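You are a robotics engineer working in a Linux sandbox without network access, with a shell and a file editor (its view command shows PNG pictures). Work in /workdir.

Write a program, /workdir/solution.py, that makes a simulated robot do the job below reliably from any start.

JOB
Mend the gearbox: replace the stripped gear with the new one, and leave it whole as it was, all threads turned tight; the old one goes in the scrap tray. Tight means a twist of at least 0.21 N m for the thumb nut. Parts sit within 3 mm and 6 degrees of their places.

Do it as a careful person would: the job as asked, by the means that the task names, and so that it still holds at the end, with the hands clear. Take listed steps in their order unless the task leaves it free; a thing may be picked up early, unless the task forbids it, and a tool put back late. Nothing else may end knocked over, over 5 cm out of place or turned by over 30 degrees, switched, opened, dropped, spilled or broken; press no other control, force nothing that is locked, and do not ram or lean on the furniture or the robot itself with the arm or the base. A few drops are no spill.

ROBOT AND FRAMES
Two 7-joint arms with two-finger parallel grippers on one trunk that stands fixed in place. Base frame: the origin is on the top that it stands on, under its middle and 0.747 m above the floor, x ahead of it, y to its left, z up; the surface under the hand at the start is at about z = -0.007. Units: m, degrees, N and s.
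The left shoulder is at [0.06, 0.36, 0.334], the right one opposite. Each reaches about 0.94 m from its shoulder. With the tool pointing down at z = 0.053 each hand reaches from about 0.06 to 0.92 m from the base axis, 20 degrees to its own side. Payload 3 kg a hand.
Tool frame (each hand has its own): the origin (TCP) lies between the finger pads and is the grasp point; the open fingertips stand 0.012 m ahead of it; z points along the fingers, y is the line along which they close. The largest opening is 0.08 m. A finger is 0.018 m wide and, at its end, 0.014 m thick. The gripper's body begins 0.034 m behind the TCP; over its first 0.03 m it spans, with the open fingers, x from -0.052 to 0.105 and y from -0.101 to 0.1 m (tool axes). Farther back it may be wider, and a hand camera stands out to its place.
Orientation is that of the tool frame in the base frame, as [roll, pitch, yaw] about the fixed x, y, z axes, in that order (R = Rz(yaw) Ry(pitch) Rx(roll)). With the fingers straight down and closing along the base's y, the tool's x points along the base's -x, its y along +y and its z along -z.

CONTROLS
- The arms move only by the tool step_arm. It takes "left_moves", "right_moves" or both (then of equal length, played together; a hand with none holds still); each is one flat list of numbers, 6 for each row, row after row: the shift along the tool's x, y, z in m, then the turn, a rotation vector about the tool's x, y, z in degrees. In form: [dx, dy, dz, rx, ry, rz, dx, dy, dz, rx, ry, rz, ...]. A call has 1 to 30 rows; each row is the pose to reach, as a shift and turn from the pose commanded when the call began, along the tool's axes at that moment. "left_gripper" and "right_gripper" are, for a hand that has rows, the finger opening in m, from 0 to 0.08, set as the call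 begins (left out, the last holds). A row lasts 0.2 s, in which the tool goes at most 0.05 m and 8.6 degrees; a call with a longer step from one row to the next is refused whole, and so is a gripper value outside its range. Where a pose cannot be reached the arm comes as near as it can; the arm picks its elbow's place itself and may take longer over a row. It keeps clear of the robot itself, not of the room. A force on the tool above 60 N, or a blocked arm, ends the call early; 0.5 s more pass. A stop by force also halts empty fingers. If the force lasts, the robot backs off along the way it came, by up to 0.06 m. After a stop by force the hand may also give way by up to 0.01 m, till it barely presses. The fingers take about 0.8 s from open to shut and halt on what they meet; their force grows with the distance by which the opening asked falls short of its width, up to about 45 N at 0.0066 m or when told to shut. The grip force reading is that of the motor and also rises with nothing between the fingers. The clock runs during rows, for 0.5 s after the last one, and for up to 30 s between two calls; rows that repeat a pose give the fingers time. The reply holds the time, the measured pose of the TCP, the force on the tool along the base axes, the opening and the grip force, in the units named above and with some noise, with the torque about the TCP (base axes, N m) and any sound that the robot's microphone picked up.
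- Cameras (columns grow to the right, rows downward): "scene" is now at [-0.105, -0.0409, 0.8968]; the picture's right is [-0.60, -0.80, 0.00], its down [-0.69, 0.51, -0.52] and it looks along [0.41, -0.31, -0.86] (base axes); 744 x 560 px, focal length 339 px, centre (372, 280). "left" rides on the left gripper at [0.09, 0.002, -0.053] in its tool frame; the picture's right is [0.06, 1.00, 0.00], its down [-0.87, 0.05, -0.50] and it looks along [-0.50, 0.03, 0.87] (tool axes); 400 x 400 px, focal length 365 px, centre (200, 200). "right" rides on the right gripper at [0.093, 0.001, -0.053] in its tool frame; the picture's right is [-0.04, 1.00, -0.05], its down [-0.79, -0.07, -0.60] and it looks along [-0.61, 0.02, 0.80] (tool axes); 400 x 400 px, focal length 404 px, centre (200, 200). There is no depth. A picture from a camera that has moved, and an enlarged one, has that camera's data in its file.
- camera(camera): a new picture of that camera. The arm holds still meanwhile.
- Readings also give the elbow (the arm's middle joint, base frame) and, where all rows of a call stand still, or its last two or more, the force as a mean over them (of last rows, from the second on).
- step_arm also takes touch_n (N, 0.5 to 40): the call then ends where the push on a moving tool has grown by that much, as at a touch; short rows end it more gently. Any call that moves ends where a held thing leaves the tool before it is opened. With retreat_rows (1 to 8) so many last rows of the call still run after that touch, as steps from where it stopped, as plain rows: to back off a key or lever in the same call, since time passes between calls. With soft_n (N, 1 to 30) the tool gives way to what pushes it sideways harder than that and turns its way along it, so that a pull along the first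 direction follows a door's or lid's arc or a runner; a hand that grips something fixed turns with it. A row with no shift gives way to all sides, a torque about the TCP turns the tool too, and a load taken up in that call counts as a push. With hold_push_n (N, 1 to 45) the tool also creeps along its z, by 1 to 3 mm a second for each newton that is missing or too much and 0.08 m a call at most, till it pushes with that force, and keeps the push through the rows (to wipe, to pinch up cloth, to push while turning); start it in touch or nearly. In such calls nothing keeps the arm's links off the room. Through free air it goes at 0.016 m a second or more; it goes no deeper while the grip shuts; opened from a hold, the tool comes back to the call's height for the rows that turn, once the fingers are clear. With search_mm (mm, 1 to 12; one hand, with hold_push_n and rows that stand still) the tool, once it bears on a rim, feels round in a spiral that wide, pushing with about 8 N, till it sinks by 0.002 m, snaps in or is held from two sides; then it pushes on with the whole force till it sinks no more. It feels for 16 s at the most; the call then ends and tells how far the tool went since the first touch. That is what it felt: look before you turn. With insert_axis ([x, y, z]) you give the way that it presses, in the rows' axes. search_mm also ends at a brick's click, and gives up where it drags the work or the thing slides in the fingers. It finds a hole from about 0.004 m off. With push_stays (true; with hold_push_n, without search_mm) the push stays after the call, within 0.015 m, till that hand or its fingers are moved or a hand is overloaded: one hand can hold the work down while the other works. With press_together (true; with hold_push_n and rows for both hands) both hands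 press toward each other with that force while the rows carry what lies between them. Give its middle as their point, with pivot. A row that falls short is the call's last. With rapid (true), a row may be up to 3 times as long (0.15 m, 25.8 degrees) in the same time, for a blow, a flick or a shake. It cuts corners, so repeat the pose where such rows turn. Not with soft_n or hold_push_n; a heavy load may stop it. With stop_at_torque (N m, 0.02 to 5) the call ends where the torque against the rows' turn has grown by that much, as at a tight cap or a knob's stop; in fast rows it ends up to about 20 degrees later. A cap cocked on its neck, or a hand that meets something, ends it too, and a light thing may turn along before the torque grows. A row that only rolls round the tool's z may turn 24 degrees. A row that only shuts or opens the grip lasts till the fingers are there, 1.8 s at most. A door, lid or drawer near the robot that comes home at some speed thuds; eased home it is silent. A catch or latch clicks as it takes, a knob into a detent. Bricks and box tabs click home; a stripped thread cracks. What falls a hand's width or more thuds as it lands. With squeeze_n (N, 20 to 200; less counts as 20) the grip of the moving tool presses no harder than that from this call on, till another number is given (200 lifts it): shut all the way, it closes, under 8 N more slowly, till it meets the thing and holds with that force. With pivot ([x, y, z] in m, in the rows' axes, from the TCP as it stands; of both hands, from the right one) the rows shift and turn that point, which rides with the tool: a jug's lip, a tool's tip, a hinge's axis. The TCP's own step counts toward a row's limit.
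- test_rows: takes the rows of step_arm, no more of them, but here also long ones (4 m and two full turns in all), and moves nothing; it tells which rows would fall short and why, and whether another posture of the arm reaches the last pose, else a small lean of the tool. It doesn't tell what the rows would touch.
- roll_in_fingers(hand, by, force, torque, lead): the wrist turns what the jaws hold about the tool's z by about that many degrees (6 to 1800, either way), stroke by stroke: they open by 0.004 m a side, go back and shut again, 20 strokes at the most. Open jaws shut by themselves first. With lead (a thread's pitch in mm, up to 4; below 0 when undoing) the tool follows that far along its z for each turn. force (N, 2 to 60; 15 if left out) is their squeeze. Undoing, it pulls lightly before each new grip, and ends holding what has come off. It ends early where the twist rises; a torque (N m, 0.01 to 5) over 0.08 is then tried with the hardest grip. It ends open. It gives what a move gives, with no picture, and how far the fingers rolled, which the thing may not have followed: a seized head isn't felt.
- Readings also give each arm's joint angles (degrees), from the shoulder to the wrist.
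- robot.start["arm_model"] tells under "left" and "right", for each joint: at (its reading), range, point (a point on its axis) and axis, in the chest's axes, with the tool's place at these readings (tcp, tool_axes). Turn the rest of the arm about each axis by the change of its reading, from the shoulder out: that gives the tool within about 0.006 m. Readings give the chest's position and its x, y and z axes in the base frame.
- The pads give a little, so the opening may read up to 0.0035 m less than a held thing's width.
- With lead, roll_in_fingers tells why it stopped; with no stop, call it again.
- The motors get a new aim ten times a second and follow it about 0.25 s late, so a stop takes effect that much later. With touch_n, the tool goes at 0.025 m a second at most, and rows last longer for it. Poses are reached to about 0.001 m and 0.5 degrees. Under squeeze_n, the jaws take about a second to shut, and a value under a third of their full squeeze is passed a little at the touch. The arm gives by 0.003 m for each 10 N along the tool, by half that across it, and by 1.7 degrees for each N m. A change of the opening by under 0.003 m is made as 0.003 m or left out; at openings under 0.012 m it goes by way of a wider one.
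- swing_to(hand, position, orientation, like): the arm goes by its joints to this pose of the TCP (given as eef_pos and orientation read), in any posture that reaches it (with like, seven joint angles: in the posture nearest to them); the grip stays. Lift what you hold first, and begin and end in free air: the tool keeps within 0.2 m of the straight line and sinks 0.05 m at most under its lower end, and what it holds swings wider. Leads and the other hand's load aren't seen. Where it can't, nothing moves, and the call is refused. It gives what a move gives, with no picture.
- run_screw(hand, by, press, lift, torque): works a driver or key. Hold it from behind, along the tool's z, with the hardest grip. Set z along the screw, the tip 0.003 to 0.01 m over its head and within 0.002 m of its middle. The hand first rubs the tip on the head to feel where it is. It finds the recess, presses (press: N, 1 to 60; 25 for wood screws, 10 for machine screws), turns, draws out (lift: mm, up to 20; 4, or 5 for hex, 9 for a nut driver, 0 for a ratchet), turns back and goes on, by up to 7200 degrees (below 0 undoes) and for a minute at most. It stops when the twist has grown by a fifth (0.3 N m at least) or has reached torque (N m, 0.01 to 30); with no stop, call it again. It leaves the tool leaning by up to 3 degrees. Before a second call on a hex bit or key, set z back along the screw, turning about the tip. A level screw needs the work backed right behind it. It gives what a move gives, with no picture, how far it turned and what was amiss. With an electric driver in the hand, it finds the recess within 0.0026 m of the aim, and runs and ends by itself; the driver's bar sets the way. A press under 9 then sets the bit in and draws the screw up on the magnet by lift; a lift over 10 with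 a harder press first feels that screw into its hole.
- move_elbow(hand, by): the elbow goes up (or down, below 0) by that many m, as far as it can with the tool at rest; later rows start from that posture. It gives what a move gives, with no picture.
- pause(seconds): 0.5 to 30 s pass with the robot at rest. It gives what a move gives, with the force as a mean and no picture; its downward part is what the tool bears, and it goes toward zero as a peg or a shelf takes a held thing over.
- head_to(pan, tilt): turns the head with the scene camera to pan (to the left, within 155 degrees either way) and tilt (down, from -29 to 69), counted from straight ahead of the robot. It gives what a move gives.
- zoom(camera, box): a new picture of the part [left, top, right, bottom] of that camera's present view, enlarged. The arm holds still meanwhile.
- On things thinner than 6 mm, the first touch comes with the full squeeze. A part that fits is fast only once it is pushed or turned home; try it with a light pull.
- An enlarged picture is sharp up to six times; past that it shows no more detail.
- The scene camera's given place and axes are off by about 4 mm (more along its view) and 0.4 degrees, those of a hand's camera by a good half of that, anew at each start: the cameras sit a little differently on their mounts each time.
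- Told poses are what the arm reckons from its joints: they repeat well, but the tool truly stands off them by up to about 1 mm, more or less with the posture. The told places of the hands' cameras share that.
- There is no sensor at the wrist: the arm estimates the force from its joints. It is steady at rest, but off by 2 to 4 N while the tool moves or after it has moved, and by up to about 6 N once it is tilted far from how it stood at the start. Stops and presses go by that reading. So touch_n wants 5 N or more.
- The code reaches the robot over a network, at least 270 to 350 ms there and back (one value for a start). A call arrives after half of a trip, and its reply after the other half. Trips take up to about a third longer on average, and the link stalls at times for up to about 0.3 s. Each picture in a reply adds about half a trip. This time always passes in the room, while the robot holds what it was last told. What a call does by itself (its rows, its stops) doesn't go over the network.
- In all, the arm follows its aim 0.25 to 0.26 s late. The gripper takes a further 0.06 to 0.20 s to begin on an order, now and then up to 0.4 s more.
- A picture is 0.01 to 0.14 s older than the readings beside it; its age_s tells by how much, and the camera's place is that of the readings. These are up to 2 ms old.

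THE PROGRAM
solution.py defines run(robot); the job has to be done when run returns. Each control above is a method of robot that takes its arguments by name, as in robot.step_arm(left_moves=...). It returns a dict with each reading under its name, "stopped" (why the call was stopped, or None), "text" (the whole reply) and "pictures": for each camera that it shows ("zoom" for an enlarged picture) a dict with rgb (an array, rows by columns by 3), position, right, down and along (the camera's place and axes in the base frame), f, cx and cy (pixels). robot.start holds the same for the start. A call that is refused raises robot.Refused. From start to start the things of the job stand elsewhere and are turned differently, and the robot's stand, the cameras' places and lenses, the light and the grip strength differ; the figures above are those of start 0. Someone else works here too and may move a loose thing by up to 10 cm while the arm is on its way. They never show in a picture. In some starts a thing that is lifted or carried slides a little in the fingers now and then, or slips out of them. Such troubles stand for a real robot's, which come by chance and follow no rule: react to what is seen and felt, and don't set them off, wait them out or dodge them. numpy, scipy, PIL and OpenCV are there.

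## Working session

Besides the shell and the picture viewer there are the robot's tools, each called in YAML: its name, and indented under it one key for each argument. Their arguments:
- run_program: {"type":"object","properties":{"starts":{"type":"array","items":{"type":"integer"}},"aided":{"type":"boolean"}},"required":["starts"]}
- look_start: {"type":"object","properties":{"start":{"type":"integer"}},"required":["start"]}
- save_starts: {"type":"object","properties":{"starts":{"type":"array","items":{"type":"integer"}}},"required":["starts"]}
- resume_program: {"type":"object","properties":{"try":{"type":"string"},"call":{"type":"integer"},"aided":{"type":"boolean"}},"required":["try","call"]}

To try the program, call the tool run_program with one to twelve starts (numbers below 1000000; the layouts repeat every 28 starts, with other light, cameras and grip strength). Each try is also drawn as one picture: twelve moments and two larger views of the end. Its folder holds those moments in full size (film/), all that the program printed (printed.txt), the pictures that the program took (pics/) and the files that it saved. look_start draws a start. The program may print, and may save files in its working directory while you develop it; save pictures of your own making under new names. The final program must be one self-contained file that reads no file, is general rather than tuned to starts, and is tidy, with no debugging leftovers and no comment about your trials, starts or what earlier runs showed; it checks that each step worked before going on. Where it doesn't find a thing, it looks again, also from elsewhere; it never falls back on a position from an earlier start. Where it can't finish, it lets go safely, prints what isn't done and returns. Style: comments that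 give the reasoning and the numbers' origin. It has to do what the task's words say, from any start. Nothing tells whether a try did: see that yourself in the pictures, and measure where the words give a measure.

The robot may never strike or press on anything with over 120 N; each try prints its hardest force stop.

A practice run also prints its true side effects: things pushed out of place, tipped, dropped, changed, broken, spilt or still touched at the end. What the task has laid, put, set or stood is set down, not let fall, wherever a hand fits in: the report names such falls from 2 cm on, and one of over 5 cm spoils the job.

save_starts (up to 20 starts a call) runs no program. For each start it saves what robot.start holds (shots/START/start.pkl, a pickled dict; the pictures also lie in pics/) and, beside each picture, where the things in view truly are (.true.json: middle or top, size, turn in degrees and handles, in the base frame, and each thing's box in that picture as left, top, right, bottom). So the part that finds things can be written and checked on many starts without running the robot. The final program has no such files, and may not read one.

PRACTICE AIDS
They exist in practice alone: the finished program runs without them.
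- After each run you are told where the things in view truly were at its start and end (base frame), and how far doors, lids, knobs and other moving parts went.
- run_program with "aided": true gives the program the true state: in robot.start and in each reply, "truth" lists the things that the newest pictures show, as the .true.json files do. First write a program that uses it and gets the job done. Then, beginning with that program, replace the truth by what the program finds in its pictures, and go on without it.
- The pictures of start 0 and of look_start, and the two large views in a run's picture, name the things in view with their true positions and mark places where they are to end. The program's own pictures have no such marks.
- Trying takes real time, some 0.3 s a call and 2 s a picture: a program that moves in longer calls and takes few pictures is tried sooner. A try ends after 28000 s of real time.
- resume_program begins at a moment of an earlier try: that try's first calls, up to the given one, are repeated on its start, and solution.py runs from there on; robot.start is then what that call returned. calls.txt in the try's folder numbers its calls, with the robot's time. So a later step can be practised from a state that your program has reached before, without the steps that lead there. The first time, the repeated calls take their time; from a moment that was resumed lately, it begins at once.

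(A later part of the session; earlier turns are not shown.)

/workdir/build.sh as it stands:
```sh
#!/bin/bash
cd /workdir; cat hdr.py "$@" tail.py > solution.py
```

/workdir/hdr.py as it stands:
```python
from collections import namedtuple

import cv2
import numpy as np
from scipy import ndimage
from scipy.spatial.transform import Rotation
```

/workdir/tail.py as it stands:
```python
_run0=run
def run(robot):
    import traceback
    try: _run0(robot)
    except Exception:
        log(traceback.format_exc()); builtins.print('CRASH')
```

View /workdir/v/a.png

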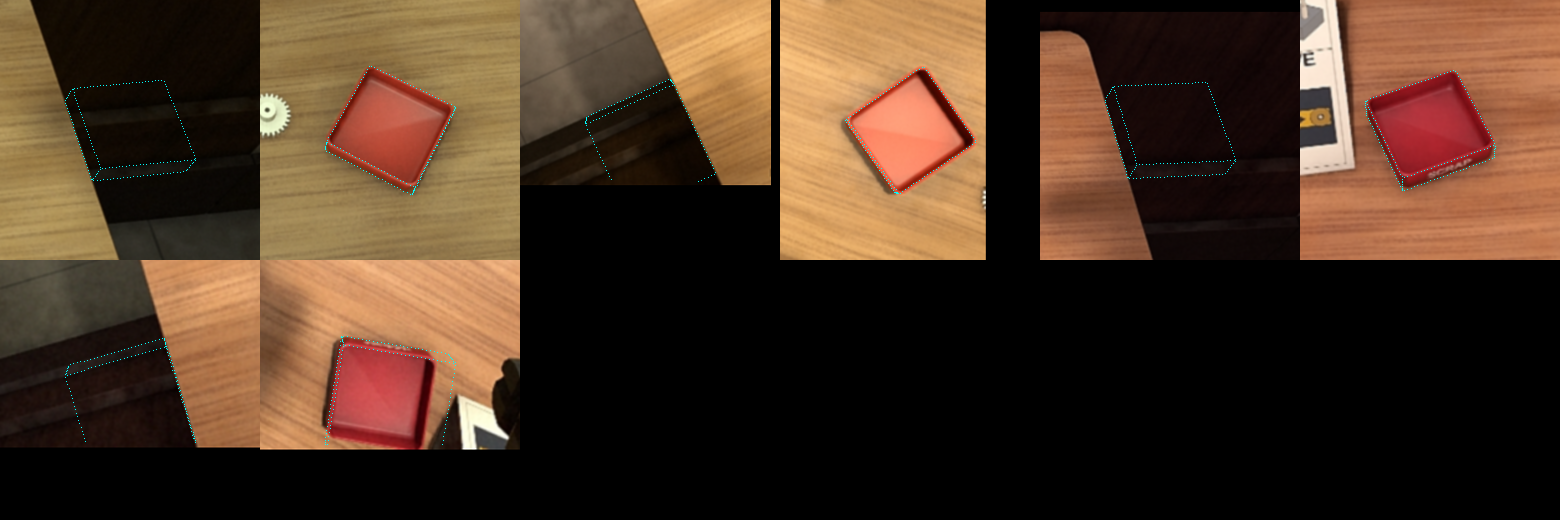

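View /workdir/v/a.png

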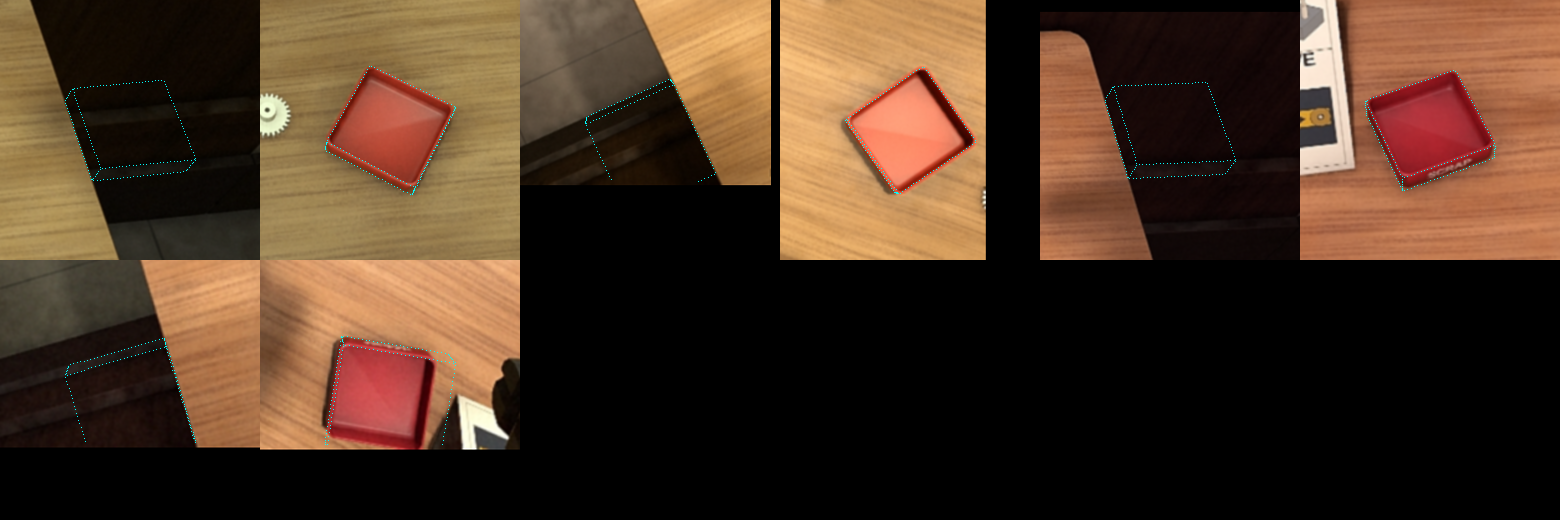

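```bash
cd /workdir && ls && wc -l src/*.py && cat build.sh ed.py && cat src/motion.py
```

```text
build.sh
dims.py
e7.py
e8.py
ed.py
fake.py
hdr.py
lay.py
mont.py
off.py
old
pics
plan.py
runs
shots
solution.py
src
start0
t.py
t2.py
tail.py
v
   40 src/dev.py
  414 src/hand.py
   41 src/hooks.py
  569 src/job.py
  217 src/motion.py
   62 src/parts.py
  268 src/sight.py
  179 src/table.py
 1790 total
#!/bin/bash
cd /workdir; P="hdr.py src/motion.py src/sight.py src/parts.py src/table.py src/hand.py src/job.py"
if [ "$1" = final ]; then cat $P > solution.py; else cat $P src/dev.py src/hooks.py "$@" tail.py > solution.py; fi
python3 -m pyflakes solution.py 2>/dev/null | grep -v "redefin\|imported but"; python3 -c "import runpy,os;os.makedirs('/tmp/fk',exist_ok=True);os.chdir('/tmp/fk');runpy.run_path('/workdir/solution.py')"
def sub(f,*pairs):
    f='/workdir/src/'+f+'.py' if '.' not in f else f
    s=open(f).read()
    for a,b in zip(pairs[::2],pairs[1::2]):
        assert s.count(a)==1,(f,a,s.count(a)); s=s.replace(a,b)
    open(f,'w').write(s)
def span(f,a,b,new):
    f='/workdir/src/'+f+'.py'; s=open(f).read(); i=s.index(a); j=s.index(b,i+1) if b else len(s)
    open(f,'w').write(s[:i]+new+s[j:])

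UP = np.array([0.0, 0.0, 1.0])


class Trouble(Exception):
    """A step could not be done."""


def wrap(angle, period=360.0):
    return (angle + period / 2) % period - period / 2


def unit(angle):
    return np.stack([np.cos(np.radians(angle)), np.sin(np.radians(angle))], axis=-1)


def bearing(v):
    return np.degrees(np.arctan2(v[1], v[0]))


def length(v):
    return np.linalg.norm(v, axis=-1)


def turn(axes, angles):
    return Rotation.from_euler(axes, angles, degrees=True).as_matrix()


def at(xy, z):
    return np.array([xy[0], xy[1], z])


def tool_axes(heading, tilt=0.0):
    """Fingers down, the camera's side toward `heading`. A tilt about the line on which
    the jaws close swings the fingertips that way too, and raises the camera."""
    (c, s), (ct, st) = unit(heading), unit(tilt)
    return np.array([[c * ct, s, c * st], [s * ct, -c, s * st], [st, 0.0, -ct]])


def between(start, end, step, sweep):
    """Poses from one to the other, at most `step` metres and `sweep` degrees apart."""
    spin = Rotation.from_matrix(start[1].T @ end[1]).as_rotvec()
    n = int(max(length(end[0] - start[0]) / step, np.degrees(length(spin)) / sweep)) + 1
    return [(start[0] + (end[0] - start[0]) * s, start[1] @ Rotation.from_rotvec(spin * s).as_matrix())
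            for s in np.arange(1, n + 1) / n]


# ---------------------------------------------------------------- the arms

class Arm:
    """One arm, worked like a crane: its links stay near the upright plane through the
    shoulder. `roll` is the hand's turn against that plane, anticlockwise from above and
    0 with the camera toward the shoulder."""

    # Shoulder to wrist: 0.212 m with the elbow at its stop and 0.72 m stretched. Close
    # to either the arm throws its elbow to the side.
    STRETCH = (0.232, 0.69)

    def __init__(self, robot, side, readings):
        self.robot, self.side, self.readings = robot, side, readings
        model = robot.start["arm_model"][side]
        joints = np.array(model["point"])
        self.shoulder = joints[0] + robot.start["chest position"]
        self.inward = -np.sign(self.shoulder[1])
        self.sense = np.sign(model["axis"][0][2])  # the left arm's joints count the other way
        wrist = np.array(model["tcp"]) - joints[5]
        self.hand_length = abs(wrist @ model["axis"][6])
        self.wrist_offset = np.sqrt(wrist @ wrist - self.hand_length ** 2)
        self.mid_roll = -self.sense * np.mean(model["range"][6])
        self.roll_span = np.ptp(model["range"][6]) / 2 - 25  # the elbow's place uses up some
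        self.aim_p, self.aim_R = self.p, self.R
        camera = robot.start["pictures"][side]
        self.eye = self.R.T @ (camera["position"] - self.p)
        # The fingers fill the foot of the picture, so the camera aims a little high.
        self.gaze = self.R.T @ (np.array(camera["along"]) - 0.1 * np.array(camera["down"]))
        self.mount = np.zeros(6)

    def reading(self, name):
        return np.array(self.readings[f"{self.side}_{name}"])

    @property
    def p(self):
        return self.reading("eef_pos")

    @property
    def R(self):
        return turn("xyz", self.reading("orientation"))

    @property
    def opening(self):
        return float(self.reading("opening"))

    def azimuth(self, p):
        return bearing(p[:2] - self.shoulder[:2])

    def radius(self, p):
        return length(p[:2] - self.shoulder[:2])

    def place(self, azimuth, radius, z):
        return at(self.shoulder[:2] + radius * unit(azimuth), z)

    def roll_for(self, p, heading):
        return self.mid_roll + wrap(heading - 180 - self.azimuth(p) - self.mid_roll)

    def heading_for(self, p, roll):
        return self.azimuth(p) + 180 + roll

    def stance(self):
        """The commanded pose as place, heading and tilt."""
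        x = self.aim_R[:, 0]
        return self.aim_p.copy(), bearing(x), np.degrees(np.arcsin(x[2]))

    def wrist(self, p, R):
        """The wrist stands off the tool's axis on the side of the elbow, which is some
        0.3 m over the shoulder."""
        top = p - self.hand_length * R[:, 2]
        side = R[:, :2] @ (R[:, :2].T @ (self.shoulder + 0.3 * UP - top))
        return top + self.wrist_offset * side / length(side)

    def too_near(self, p, R):
        return self.radius(self.wrist(p, R)) < self.STRETCH[0]

    def reaches(self, p, R):
        return (not self.too_near(p, R) and length(self.wrist(p, R) - self.shoulder) < self.STRETCH[1]
                and abs(self.roll_for(p, bearing(R[:, 0])) - self.mid_roll) < self.roll_span)

    def play(self, poses, grip=None, **options):
        """Runs through these base-frame poses, a row each; tells why it stopped, if it did."""
        while poses:
            rows = []
            for p, R in poses[:30]:
                spin = Rotation.from_matrix(self.aim_R.T @ R).as_rotvec(degrees=True)
                if rows and length(spin - rows[-1][3:]) > 90:
                    break  # rotation vectors jump at half a turn
                rows.append(np.r_[self.aim_R.T @ (p - self.aim_p), spin])
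            order = {f"{self.side}_moves": np.round(np.ravel(rows), 6).tolist()}
            if grip is not None:
                order[f"{self.side}_gripper"] = float(min(grip, 0.08))
            reply = self.robot.step_arm(**order, **options)
            self.readings.update(reply)
            self.aim_p, self.aim_R = poses[len(rows) - 1]
            if reply["stopped"] or "hold_push_n" in options:
                self.resync(1.0)
            if reply["stopped"]:
                return reply["stopped"]
            poses, grip = poses[len(rows):], None
        return None

    def resync(self, share=0.5):
        """Rows count from the commanded pose, which isn't told. In free air the measured
        pose scatters about it, so my reckoning of it is drawn part way there."""
        self.aim_p = self.aim_p + share * (self.p - self.aim_p)
        off = Rotation.from_matrix(self.aim_R.T @ self.R).as_rotvec()
        self.aim_R = self.aim_R @ Rotation.from_rotvec(share * off).as_matrix()

    def line(self, p, R=None, step=0.03, grip=None, **options):
        """A straight move at `step` metres a row."""
        end = (p, self.aim_R if R is None else R)
        return self.play(between((self.aim_p, self.aim_R), end, step, 8), grip, **options)

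    def jaws(self, opening, **options):
        self.play([(self.aim_p, self.aim_R)], opening, **options)

    def spin(self, angle, step=22.5, grip=None, z=None, **options):
        """Works the jaws, then goes to height z, then rolls anticlockwise by angle."""
        poses = [] if grip is None else [(self.aim_p, self.aim_R)]
        p = self.aim_p
        if z is not None:
            p = at(p, z)
            poses.append((p, self.aim_R))
        angle *= 0.99999  # so that half a turn fits into one call
        n = int(np.ceil(abs(angle) / step))
        poses += [(p, self.aim_R @ turn("z", -angle * i / n)) for i in range(1, n + 1)]
        return self.play(poses, grip, **options)

    def arc(self, start, end):
        """Poses from one stance to another, swinging round the shoulder and bulging
        outward where the arm would have to fold too far."""
        a, b = [np.array([self.azimuth(p), self.radius(p), p[2], self.roll_for(p, heading), tilt])
                for p, heading, tilt in (start, end)]
        d = b - a
        way = length([np.radians(d[0]) * max(a[1], b[1]), d[1], d[2]])
        n = int(max(way / 0.025, np.hypot(d[0] + d[3], d[4]) / 7.5)) + 1
        poses = [(start[0], tool_axes(*start[1:]))]
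        for azimuth, radius, z, roll, tilt in a + np.outer(np.arange(1, n) / n, d):
            R = tool_axes(azimuth + 180 + roll, tilt)
            while self.too_near(self.place(azimuth, radius, z), R):
                radius += 0.003
            poses.append((self.place(azimuth, radius, z), R))
        return poses + [(end[0], tool_axes(*end[1:]))]

    def follow(self, poses, grip=None, step=0.045):
        """A move through free air, which has to arrive."""
        path = [(self.aim_p, self.aim_R)]
        for pose in poses:
            path += between(path[-1], pose, step, 8.3)
        stopped = self.play(path[1:], grip)
        short = length(self.p - path[-1][0]) > 0.005
        self.resync(1.0 if short else 0.5)
        if stopped or short:
            raise Trouble(f"the {self.side} arm did not get to its place ({stopped})")

    def right_elbow(self):
        """Left to itself the elbow wanders to the side, which costs reach and roll."""
        aside = (self.reading("elbow") - self.shoulder)[:2] @ unit(self.azimuth(self.wrist(self.p, self.R)) + 90)
        if abs(aside) > 0.06:
            self.readings.update(self.robot.move_elbow(hand=self.side, by=0.1))

    def tuck(self, azimuth):
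        """Stands the arm up, elbow in the crane's plane, the hand high over all on the table."""
        self.line(at(self.aim_p, max(self.aim_p[2], 0.40)), step=0.04)
        like = [self.sense * azimuth, -30, 0, 120, 0, 90, 0]
        reply = self.robot.swing_to(hand=self.side, position=self.place(azimuth, 0.32, 0.56).tolist(),
                                    orientation=[180.0, 0.0, float(wrap(azimuth + 180))],
                                    like=[float(q) for q in like])
        self.readings.update(reply)
        self.resync(1.0)
```

```bash
cd /workdir && cat src/sight.py src/parts.py
```

```text
# ---------------------------------------------------------------- pictures and shapes

def circle(radius, x=0.0, corners=24, phase=0.0):
    return radius * unit(phase + np.arange(corners) * 360 / corners) + [x, 0]


def oblong(half_x, half_y):
    return np.array([[1, -1], [1, 1], [-1, 1], [-1, -1]]) * [half_x, half_y]


def level(xy, z):
    return np.c_[xy, np.broadcast_to(z, len(xy))]


def grid(centre, reach, step):
    line = np.arange(-round(reach / step), round(reach / step) + 1) * step
    points = np.stack(np.meshgrid(line, line), axis=-1).reshape(-1, 2)
    return points[length(points) <= reach + step / 2] + centre[:2]


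class Pose(namedtuple("Pose", "x y z yaw size pitch roll", defaults=(0.0, 0.0))):
    """Where the middle of a thing's underside is; size scales its drawing."""

    @property
    def p(self):
        return np.array(self[:3])

    @property
    def xy(self):
        return np.array(self[:2])

    @property
    def R(self):
        return turn("xyz", [self.roll, self.pitch, self.yaw])

    @property
    def lean(self):
        return np.degrees(np.arccos(np.clip(self.R[2, 2], -1, 1)))

    def to_base(self, points):
        return self.size * np.asarray(points) @ self.R.T + self.p

    def moved(self, p, **others):
        return self._replace(**dict(zip("xyz", p)), **others)

    def with_axes(self, R):
        pitch = np.degrees(np.arcsin(np.clip(-R[2, 0], -1, 1)))
        return self._replace(yaw=bearing(R[:, 0]), pitch=pitch, roll=bearing(R[2, ::-1]))

    def on(self, x, z):
        """The pose of a part that sits at this place of the drawing."""
        return self.moved(self.to_base([x, 0, z]))


class Shape:
    """A thing's drawing: points along its edges, and the convex solids that can hide them."""

    def __init__(self, spacing=0.002):
        self.spacing, self.solids = spacing, []
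        self.edges = np.zeros((0, 4, 3))  # point, direction, normals of the faces that meet there
        self.crease = np.zeros(0, bool)  # an edge that is no crease shows only in outline

    def edge(self, a, b, face, other_face, crease=True):
        n = max(1, round(length(b - a) / self.spacing))
        rows = [[a + (b - a) * (i + 0.5) / n, (b - a) / length(b - a), face, other_face] for i in range(n)]
        self.edges = np.concatenate([self.edges, rows])
        self.crease = np.r_[self.crease, [crease] * n]

    def mark(self, outline, z, face=UP):
        corners = level(outline, z)
        for a, b in zip(corners, np.roll(corners, -1, axis=0)):
            self.edge(a, b, face, face)
        return self

    def prism(self, outline, low, high, drawn=True):
        ends = np.roll(outline, -1, axis=0)
        sides = np.cross(level(ends - outline, 0), UP)
        sides /= length(sides)[:, None]
        self.solids.append((np.r_[sides, [UP, -UP]], np.r_[np.sum(sides[:, :2] * outline, axis=1), high, -low]))
        for i in range(len(outline) if drawn else 0):
            self.edge(at(outline[i], high), at(ends[i], high), sides[i], UP)
            self.edge(at(outline[i], low), at(ends[i], low), sides[i], -UP)
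            self.edge(at(outline[i], low), at(outline[i], high), sides[i], sides[i - 1], len(outline) == 4)
        return self

    def add(self, part, x=0.0, z=0.0, drawn=True):
        shift = np.array([x, 0, z])
        if drawn:
            self.edges = np.concatenate([self.edges, part.edges + np.outer([1, 0, 0, 0], shift)])
            self.crease = np.r_[self.crease, part.crease]
        self.solids += [(normals, offsets + normals @ shift) for normals, offsets in part.solids]
        return self

    def hides(self, pose, points, eye):
        points, eye = [(q - pose.p) @ pose.R / pose.size for q in (points, eye)]
        hidden = np.zeros(len(points), bool)
        for normals, offsets in self.solids:
            outside = points @ normals.T - offsets + 0.0002  # shrunk, so as not to hide its own edges
            slope = (eye - points) @ normals.T + 1e-12
            enters = np.where(slope < 0, -outside / slope, 0).max(axis=1)
            leaves = np.where(slope > 0, -outside / slope, 1).min(axis=1)
            hidden |= enters < leaves
        return hidden

    def in_sight(self, pose, eye):
        """Points and directions, in the drawing, of the edges that show from there."""
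        ray = (eye - pose.p) @ pose.R / pose.size - self.edges[:, 0]
        facing = (np.einsum("nfk,nk->nf", self.edges[:, 2:], ray) > 0).sum(axis=1)
        edges = self.edges[np.where(self.crease, facing > 0, facing == 1)]
        edges = edges[~self.hides(pose, pose.to_base(edges[:, 0]), eye)]
        return edges[:, 0], edges[:, 1]


class View:
    """A picture and its camera. `mount` corrects the told place and axes of a hand
    camera, in the axes `tool` of its hand."""

    def __init__(self, picture, tool=np.eye(3), mount=np.zeros(6)):
        self.told_eye = np.array(picture["position"])
        self.told_axes = np.array([picture[name] for name in ("right", "down", "along")])
        self.f, self.middle = picture["f"], np.array([picture["cx"], picture["cy"]]) - 0.5
        self.tool = tool
        self.remount(mount)
        self.rgb = cv2.GaussianBlur(np.float32(picture["rgb"]), (0, 0), 0.8)
        self.open = np.zeros(self.rgb.shape[:2], np.float32)
        self.open[3:-3, 3:-3] = 1
        # Slopes count against the brightness around them, so that shade doesn't matter;
        # the 25 grey levels keep the grain down in the dark.
        around = cv2.GaussianBlur(self.rgb, (0, 0), 4) + 25
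        self.slopes = [cv2.Sobel(self.rgb, -1, *way) / 8 / around for way in ((1, 0), (0, 1))]

    def remount(self, mount):
        self.eye = self.told_eye + self.tool @ mount[:3]
        self.axes = self.told_axes @ Rotation.from_rotvec(self.tool @ mount[3:], degrees=True).as_matrix().T

    def pixels(self, points):
        local = (points - self.eye) @ self.axes.T
        return self.middle + self.f * local[..., :2] / np.maximum(local[..., 2:], 0.01)

    def zoom(self, point):
        """Pixels to the metre at this point."""
        return self.f / max((point - self.eye) @ self.axes[2], 0.02)

    def cover(self, corners):
        """Strikes out the part of the picture behind these points' hull."""
        cv2.fillConvexPoly(self.open, cv2.convexHull(np.int32(self.pixels(corners))), 0)

    def shows(self, points):
        return sample(self.open, self.pixels(points)) > 0.5

    def grain(self, blur):
        """Cosine and sine of twice the edges' direction, fading where there is no edge."""
        gx, gy = self.slopes
        xx, yy, xy = [cv2.GaussianBlur((a * b).sum(axis=2), (0, 0), blur) for a, b in ((gx, gx), (gy, gy), (gx, gy))]
        return np.dstack([xx - yy, 2 * xy]) * (self.open / (xx + yy + FAINT ** 2 / max(blur, 1)))[..., None]


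FAINT = 0.05  # a slope per pixel between that of wood grain and that of a real edge


def sample(image, pixels):
    flat = np.float32(pixels).reshape(-1, 2)
    block = np.resize(flat, (len(flat) // 1024 + 1, 1024, 2))  # remap takes no long rows
    values = cv2.remap(image, block, None, cv2.INTER_LINEAR)
    return values.reshape(-1, *image.shape[2:])[:len(flat)].reshape(pixels.shape[:-1] + image.shape[2:])


def outline(shape, pose, view):
    """The edges that face a view: their points in the drawing, pixels and normals there."""
    points, ways = shape.in_sight(pose, view.eye)
    pixels = view.pixels(pose.to_base(points))
    along = view.pixels(pose.to_base(points + 1e-4 * ways)) - pixels
    return points, pixels, along[:, ::-1] * [1, -1] / (length(along)[:, None] + 1e-12)


def nearest_edges(view, pixels, normals, reach):
    """How far along each normal the likeliest edge lies, and how clear it is (0 to 1)."""
    steps = np.arange(-np.ceil(reach) - 1, np.ceil(reach) + 2)
    line = pixels[:, None] + steps[:, None] * normals[:, None]
    gx, gy = [sample(slope, line) for slope in view.slopes]
    nx, ny = normals.T[:, :, None, None]
    across, along = length(gx * nx + gy * ny), length(gx * ny - gy * nx)
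    before, here, after = across[:, :-2], across[:, 1:-1], across[:, 2:]
    clear = here ** 2 / (here ** 2 + 3 * along[:, 1:-1] ** 2 + FAINT ** 2) * ((here >= before) & (here > after))
    best = np.arange(len(pixels)), np.argmax(clear * np.exp(-(steps[1:-1] / reach) ** 2), axis=1)
    bend = np.minimum(before[best] - 2 * here[best] + after[best], -1e-9)
    return steps[1:-1][best[1]] + np.clip((before[best] - after[best]) / bend / 2, -0.5, 0.5), clear[best]


def match(shape, pose, view, reach):
    points, pixels, normals = outline(shape, pose, view)
    shown = sample(view.open, pixels) > 0.5
    reach = np.clip(reach * view.zoom(pose.p), 1.5, 25)
    offsets, clear = nearest_edges(view, pixels[shown], normals[shown], reach)
    return points[shown], pixels[shown], normals[shown], offsets, clear, reach


def likeness(shape, pose, views):
    """The share of a drawing's edges that the pictures show where the pose puts them."""
    found, wanted = 0.0, 1e-9
    for view in views:
        *_, offsets, clear, reach = match(shape, pose, view, 0.001)
        found += np.sum(clear * np.exp(-(offsets / reach / 0.7) ** 2))
        wanted += len(clear)
    return found / max(wanted, 0.4 * len(shape.in_sight(pose, views[-1].eye)[0]))


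def fit(shape, pose, views, doubt, reach=0.004, mount=None):
    """Moves a drawing onto the edges in the pictures. `doubt` names the pose's free
    numbers and how far off each may be. A camera's `mount` is fitted along, in place."""
    spread = np.r_[list(doubt.values()), [] if mount is None else [0.0025] * 3 + [0.25] * 3]
    prior = np.r_[[getattr(pose, name) for name in doubt], np.zeros(len(spread) - len(doubt))]
    x = np.r_[np.zeros(len(doubt)), [] if mount is None else mount] / spread

    def adopt(x):
        values = prior + x * spread
        if mount is not None:
            mount[:] = values[len(doubt):]
            for view in views:
                view.remount(mount)
        return pose._replace(**dict(zip(doubt, values)))

    def shifts(x, matches):
        now = adopt(x)
        return np.concatenate([np.sum((view.pixels(now.to_base(points)) - pixels) * normals, axis=1)
                               for view, (points, pixels, normals, *_) in zip(views, matches)])

    for reach in np.r_[np.geomspace(reach, 0.001, 6), 0.001]:
        matches = [match(shape, adopt(x), view, reach) for view in views]
        offsets, clear = [np.concatenate([m[i] for m in matches]) for i in (3, 4)]
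        scatter = np.concatenate([np.full(len(m[0]), m[5] / 2.5) for m in matches])
        J = np.transpose([shifts(x + 0.01 * e, matches) / 0.01 for e in np.eye(len(x))])
        step = np.zeros(len(x))
        for _ in range(4):
            # Points along one edge err together, so ten of them count as one.
            weights = 0.1 * clear / (1 + ((offsets - J @ step) / scatter) ** 2) ** 1.5
            step = np.linalg.solve(J.T * weights @ J + np.eye(len(x)), J.T @ (weights * offsets) - x)
        x += step
    return adopt(x)


def search(shape, poses, spots, step, view, count=3):
    """Tries a drawing in each of the poses on each of the spots, which lie `step` apart;
    gives the best few that are not on one another, each with its score."""
    spots = spots[view.shows(level(spots, poses[0].z))]
    if not len(spots):
        return []
    grain = view.grain(max(0.8, 0.5 * step * view.zoom(at(spots.mean(axis=0), poses[0].z))))
    scores = np.zeros((len(poses), len(spots)))
    # Over a patch a third of the camera's height wide, the same edges face the camera.
    patches = np.unique(np.round(spots / (view.eye[2] - poses[0].z) * 3), axis=0, return_inverse=True)[1].ravel()
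    for patch in range(patches.max() + 1):
        here = spots[patches == patch]
        for i, pose in enumerate(poses):
            pose = pose.moved(here.mean(axis=0))
            points, _, normals = outline(shape, pose, view)
            some = np.linspace(0, len(points) - 1, min(len(points), 90)).astype(int)
            pixels = view.pixels(pose.to_base(points[some]) + level(here - pose.xy, 0)[:, None])
            wanted = unit(2 * bearing(normals[some].T))
            scores[i, patches == patch] = np.einsum("snk,nk->s", sample(grain, pixels), wanted) / len(some)
    found = []
    while len(found) < count and scores.max() > 0:
        i, j = np.unravel_index(scores.argmax(), scores.shape)
        found.append((scores[i, j], poses[i].moved(spots[j])))
        scores[:, length(spots - spots[j]) < 4 * step] = 0
    return found


# ---------------------------------------------------------------- the parts
# Drawings of the middle size, in metres, with heights from each thing's underside and
# x toward the big gear. The pictures give each thing's size as a factor on these.

STUD_X, STUD_TOP = 0.076, 0.094
SHAFT_X, SHAFT_TOP, STEP_X = 0.0213, 0.076, -0.0152
HOUSING_TOP, GEAR_SEAT, BRIDGE_SEAT, NUT_SEAT = 0.035, 0.0453, 0.068, 0.080
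TOOTH = 360 / 26
TRAY_FLOOR, TRAY_RIM = 0.004, 0.027


def draw_housing():
    shape = Shape(0.004).prism(oblong(0.0942, 0.044), 0, HOUSING_TOP)
    for x in (-STUD_X, STUD_X):
        shape.prism(circle(0.007, x, 16), HOUSING_TOP, BRIDGE_SEAT)
        shape.prism(circle(0.004, x, 12), BRIDGE_SEAT, STUD_TOP - 0.002)  # less the pointed ends
    shape.prism(circle(0.008, SHAFT_X, 16), HOUSING_TOP, GEAR_SEAT)
    for x in (SHAFT_X, STEP_X):
        shape.prism(circle(0.003, x, 10), GEAR_SEAT, SHAFT_TOP - 0.003)
    for radius, top in ((0.0235, 0.045), (0.011, 0.056), (0.006, 0.066)):  # the black step gear
        shape.prism(circle(radius, STEP_X, 10), HOUSING_TOP, top, drawn=False)
    return shape


def draw_bridge():
    shape = Shape(0.003).prism(oblong(0.09, 0.013), 0, 0.012)
    for x, radius in ((-STUD_X, 0.0047), (STUD_X, 0.0047), (SHAFT_X, 0.0036), (STEP_X, 0.0036)):
        shape.mark(circle(radius, x, 14), 0.012)
    return shape.mark(np.array([[0.0418, -0.007], [0.054, 0], [0.0418, 0.007]]), 0.012)


def draw_gear():
    shape = Shape().prism(circle(0.0236, 0, 26), 0, 0.009, drawn=False).prism(circle(0.01), 0.009, 0.022)
    shape.mark(circle(0.0032, 0, 16), 0.022).mark(circle(0.0032, 0, 16), 0, -UP)
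    for angle in (np.arange(26) + 0.5) * TOOTH:
        R = turn("z", angle)
        for side, z, face in ((1, 0.009, UP), (-1, 0.009, UP), (1, 0, -UP), (-1, 0, -UP)):
            shape.edge(R @ [0.0236, side * 0.0017, z], R @ [0.0274, side * 0.0009, z], face, face)
    return shape


def draw_nut():
    shape = Shape().prism(circle(0.015, 0, 12), 0.005, 0.016).prism(circle(0.009, 0, 16), 0, 0.005)
    return shape.mark(circle(0.0043, 0, 16), 0.016).mark(circle(0.0043, 0, 16), 0, -UP)


def draw_leaflet():
    """A board that leans back, along x, from its lower edge."""
    shape = Shape(0.01)
    corners = np.array([[0, -1, 0], [0, 1, 0], [1, 1, 1], [1, -1, 1]]) * LEAFLET_CORNER
    for a, b in zip(corners, np.roll(corners, -1, axis=0)):
        shape.edge(a, b, UP, UP)
    return shape


LEAFLET_CORNER = np.array([0.152, 0.21, 0.264])
HOUSING, BRIDGE, GEAR, NUT, LEAFLET = draw_housing(), draw_bridge(), draw_gear(), draw_nut(), draw_leaflet()
TRAY = Shape(0.004).mark(oblong(0.055, 0.055), TRAY_RIM)
WHOLE = (Shape().add(HOUSING).prism(circle(0.027, SHAFT_X, 12), GEAR_SEAT, GEAR_SEAT + 0.009, drawn=False)
         .add(BRIDGE, 0, BRIDGE_SEAT).add(NUT, STUD_X, NUT_SEAT).add(NUT, -STUD_X, NUT_SEAT))
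```

```bash
cd /workdir && cat src/table.py
```

```text
# ---------------------------------------------------------------- the table

BALL = Rotation.create_group("I").apply([0.6, 0.0, 0.8])


def cover_arm(view, arm):
    """Strikes an arm out of a picture of the scene: it is as white as paper."""
    bar = 0.075 * at(unit(arm.sense * arm.reading("joint angles")[0] + 90), 0)
    elbow, wrist = arm.reading("elbow"), arm.wrist(arm.p, arm.R)
    for a, b, radius in ((at(arm.shoulder, 0) - [0.05, 0, 0], arm.shoulder, 0.075),
                         (arm.shoulder - bar, arm.shoulder + bar, 0.065),
                         (arm.shoulder, elbow, 0.09), (elbow, wrist, 0.11), (wrist, arm.p + 0.07 * UP, 0.11)):
        view.cover(np.r_[a + radius * BALL, b + radius * BALL])


def cover_fingers(view, arm):
    for side in (-1, 1):
        corners = [[x * half, side * (arm.opening / 2 + y), z] for x in (-1, 1) for half, y, z in (
            (0.011, -0.002, 0.014), (0.011, 0.017, 0.014), (0.013, -0.002, -0.04),
            (0.013, 0.034, -0.02), (0.013, 0.034, -0.04))]
        view.cover(corners @ arm.R.T + arm.p)


class Table:
    """Where the top has been seen bare, and the leaflets that stand on it."""

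    CELL = 0.005
    CORNER = np.array([-0.2, -1.1])

    def __init__(self):
        self.z = -0.005  # the middle of its range, until the gearbox is measured
        self.cells = np.stack(np.mgrid[:230, :440], axis=-1) * self.CELL + self.CORNER
        self.bare = np.zeros(self.cells.shape[:2], bool)
        self.top = ~self.bare
        self.leaflets = []

    def index(self, xy):
        ij = np.round((xy[..., :2] - self.CORNER) / self.CELL).astype(int)
        return tuple(np.moveaxis(np.clip(ij, 0, np.array(self.bare.shape) - 1), -1, 0))

    def patch(self, corners, margin=0.0):
        """The cells under these points' hull."""
        corners = (corners[:, None, :2] + circle(margin + 1e-4, 0, 8)).reshape(-1, 2)
        hull = cv2.convexHull(np.int32((corners - self.CORNER)[:, ::-1] / self.CELL * 16))
        return cv2.fillConvexPoly(np.zeros(self.bare.shape, np.uint8), hull, 1, shift=4) > 0

    def heights(self, arms):
        """How high the things stand that are no part of the job."""
        heights = np.where(self.bare | ~self.top, 0.0, 0.05)  # small things, or nothing seen
        for pose in self.leaflets:
            depth, half, top = pose.size * LEAFLET_CORNER
            # Its foot runs on behind it by a third; 12 mm is the doubt in its place.
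            under = self.patch(pose.to_base(LEAFLET.edges[:, 0] * [1.3, 1, 1]), 0.012)
            board = np.minimum(((self.cells - pose.xy) @ unit(pose.yaw) + 0.012) / depth, 1.03) * top
            heights[under] = np.maximum(board[under], 0)
        for arm in arms:
            plate = self.patch(oblong(0.135, 0.105) + arm.shoulder[:2] - [0.04, 0])
            heights[plate] = 0.012
            heights[length(self.cells - arm.shoulder[:2]) < 0.072] = 0.4
        heights[length(self.cells) < 0.08] = 0.4  # the head's mast
        return self.z + heights

    def colours(self, view):
        """Sorts pixels by how their tint differs from the wood's in the same picture,
        which takes out the camera's cast and most of the light."""
        red, green, blue = np.log(cv2.GaussianBlur(view.rgb, (0, 0), 0.8) + 4).transpose(2, 0, 1)
        tints = np.dstack([red - blue, red - green, green])
        x, y = self.cells.transpose(2, 0, 1)
        points = level(self.cells[self.bare if self.bare.any() else (x > 0) & (x < 0.45) & (abs(y) < 0.3)], self.z)
        points = points[view.shows(points)]
        if len(points) < 50:
            return None
        wood = np.median(sample(tints, view.pixels(points)), axis=0)
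        warmth, light = tints[..., 0] / wood[0], green - wood[2]
        redness = tints[..., 1] - wood[1] * np.clip(warmth, 0.6, 1.2)
        kinds = dict(wood=(warmth > 0.62) & (warmth < 1.6) & (abs(redness) < 0.13) & (light > -1.2),
                     pale=(warmth < 0.62) & (warmth > -0.2) & (light > -1.2) & (abs(tints[..., 1]) < 0.3),
                     paper=((warmth < 0.7) & (abs(tints[..., 1]) < 0.35)) * np.clip(2 + 2 * light, 0, 1),
                     lit=light > -0.55,
                     slate=(warmth < 0.4) & (light < 0.1),
                     yellow=(green - blue > 0.5) & (tints[..., 1] > -0.1),
                     red=(tints[..., 1] > wood[1] + 0.15) & (red > wood[1] + wood[2] - 1.6))
        return {name: np.float32(mask) * view.open for name, mask in kinds.items()}

    def note(self, view):
        """Adds the wood that this view shows to what is known to be bare."""
        kinds = self.colours(view)
        if kinds:
            pixels = view.pixels(level(self.cells.reshape(-1, 2), self.z))
            wood = sample(kinds["wood"], pixels).reshape(self.bare.shape) > 0.5
            self.bare |= ndimage.binary_opening(wood, np.ones((3, 3))) & self.top

    def find_top(self, view):
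        """The top is the hull of the well-lit wood: floor and doors are darker."""
        pixels = view.pixels(level(self.cells.reshape(-1, 2), self.z))
        kinds = self.colours(view)
        wood = sample(kinds["wood"] * kinds["lit"], pixels).reshape(self.bare.shape) > 0.5
        wood = ndimage.binary_opening(wood, np.ones((9, 9)))
        if not wood.any():
            raise Trouble("the table top is not to be seen")
        self.top = self.patch(self.cells[wood])

    def find_leaflets(self, view):
        """A leaflet has paper along the inside of its outline and none outside."""
        kinds = self.colours(view)
        paper = cv2.GaussianBlur(2 * kinds["paper"] - view.open, (0, 0), 1.5)
        spots = self.cells[::2, ::2].reshape(-1, 2)
        spots = spots[(share(kinds["paper"], view, spots, 0.02, self.z) > 0.2) | ~view.shows(level(spots, self.z))]
        spots = spots[(spots[:, 0] > 0.15) & (length(spots) < 0.95)]
        middle = LEAFLET_CORNER * [0.5, 0, 0.5]
        rim = LEAFLET.edges[::3, 0] - middle
        guesses = []
        for yaw in range(-90, 180, 4):
            facing = spots[(spots - view.eye[:2]) @ unit(yaw) > -0.1]
            for size in (0.94, 1.0, 1.06) if len(facing) else ():
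                pose = Pose(0, 0, self.z, yaw, size)
                inside, outside = [sample(paper, view.pixels(pose.to_base(middle + rim * scale) + level(facing, 0)[:, None]))
                                   for scale in (0.93, 1.08)]
                scores = np.mean(np.minimum(inside, -outside) + inside, axis=1)
                guesses += [(scores[i], pose.moved(facing[i])) for i in np.argsort(-scores)[:4] if scores[i] > 0.1]
        for _, guess in sorted(guesses, reverse=True)[:150]:
            if all(length(guess.to_base(middle) - known.to_base(middle)) > 0.3 for known in self.leaflets):
                pose = fit(LEAFLET, guess, [view], dict(x=0.02, y=0.02, yaw=4, size=0.04), 0.02)
                if likeness(LEAFLET, pose, [view]) > 0.45:
                    self.leaflets.append(pose)

    def cover_leaflets(self, view):
        """Gearboxes are printed on them."""
        for pose in self.leaflets:
            corners = pose.to_base(LEAFLET.edges[:, 0])
            ahead = corners[(corners - view.eye) @ view.axes[2] > 0.02]
            if len(ahead):
                view.cover(ahead)


def share(mask, view, spots, radius, z):
    """How much of a ring round each spot has this colour."""
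    return sample(mask, view.pixels(level(spots, z)[:, None] + level(circle(radius, 0, 12), 0))).mean(axis=1)


def doubts(shift, yaw, **others):
    return dict(x=shift, y=shift, yaw=yaw, **others)


def best_fit(shape, guesses, views, doubt, reach=0.004):
    """Fits from each guess; gives the best likeness and its pose."""
    poses = [fit(shape, guess, views, doubt, reach) for guess in guesses]
    return max(((likeness(shape, pose, views), pose) for pose in poses), default=(0.0, None))


def turned(pose, angles):
    return [pose._replace(yaw=pose.yaw + angle) for angle in angles]


def spot_things(table, view):
    """The likeliest gearbox, new gear and tray in a view of the table, with their likeness.
    Colour only picks the spots worth trying; the edges decide."""
    kinds = table.colours(view)
    if not kinds:
        return {}
    z = table.z
    spots = grid(np.array([0.3, 0]), 1.0, 0.004)
    spots = spots[view.shows(level(spots, z)) & table.top[table.index(spots)]]
    slate = share(kinds["slate"], view, spots, 0.037, z + HOUSING_TOP)
    yellow = share(kinds["yellow"], view, spots, 0.008, z + NUT_SEAT)
    pale = share(kinds["pale"], view, spots, 0.018, z + 0.009) - share(kinds["pale"], view, spots, 0.04, z)
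    red = share(kinds["red"], view, spots, 0.042, z + 0.015)
    found = {}
    finer = (spots[pale > 0.4][:, None] + grid(np.zeros(2), 0.00133, 0.00133)).reshape(-1, 2)  # for the teeth
    for name, shape, likely, step, yaws, twins in (
            ("gearbox", WHOLE, spots[(slate > 0.3) & (yellow > 0.8)], 0.004, range(0, 180, 4), (0, 180)),
            ("new gear", GEAR, finer, 0.0015, np.arange(4) * TOOTH / 4, (0,)),
            ("tray", TRAY, spots[red > 0.7], 0.004, range(0, 90, 6), (0,))):
        poses = [Pose(0, 0, z, yaw, size) for yaw in yaws for size in (0.94, 1.0, 1.06)]
        guesses = [twin for _, pose in search(shape, poses, likely, step, view) for twin in turned(pose, twins)]
        found[name] = best_fit(shape, guesses, [view], doubts(0.005, 5, size=0.04), step)
    return found
```

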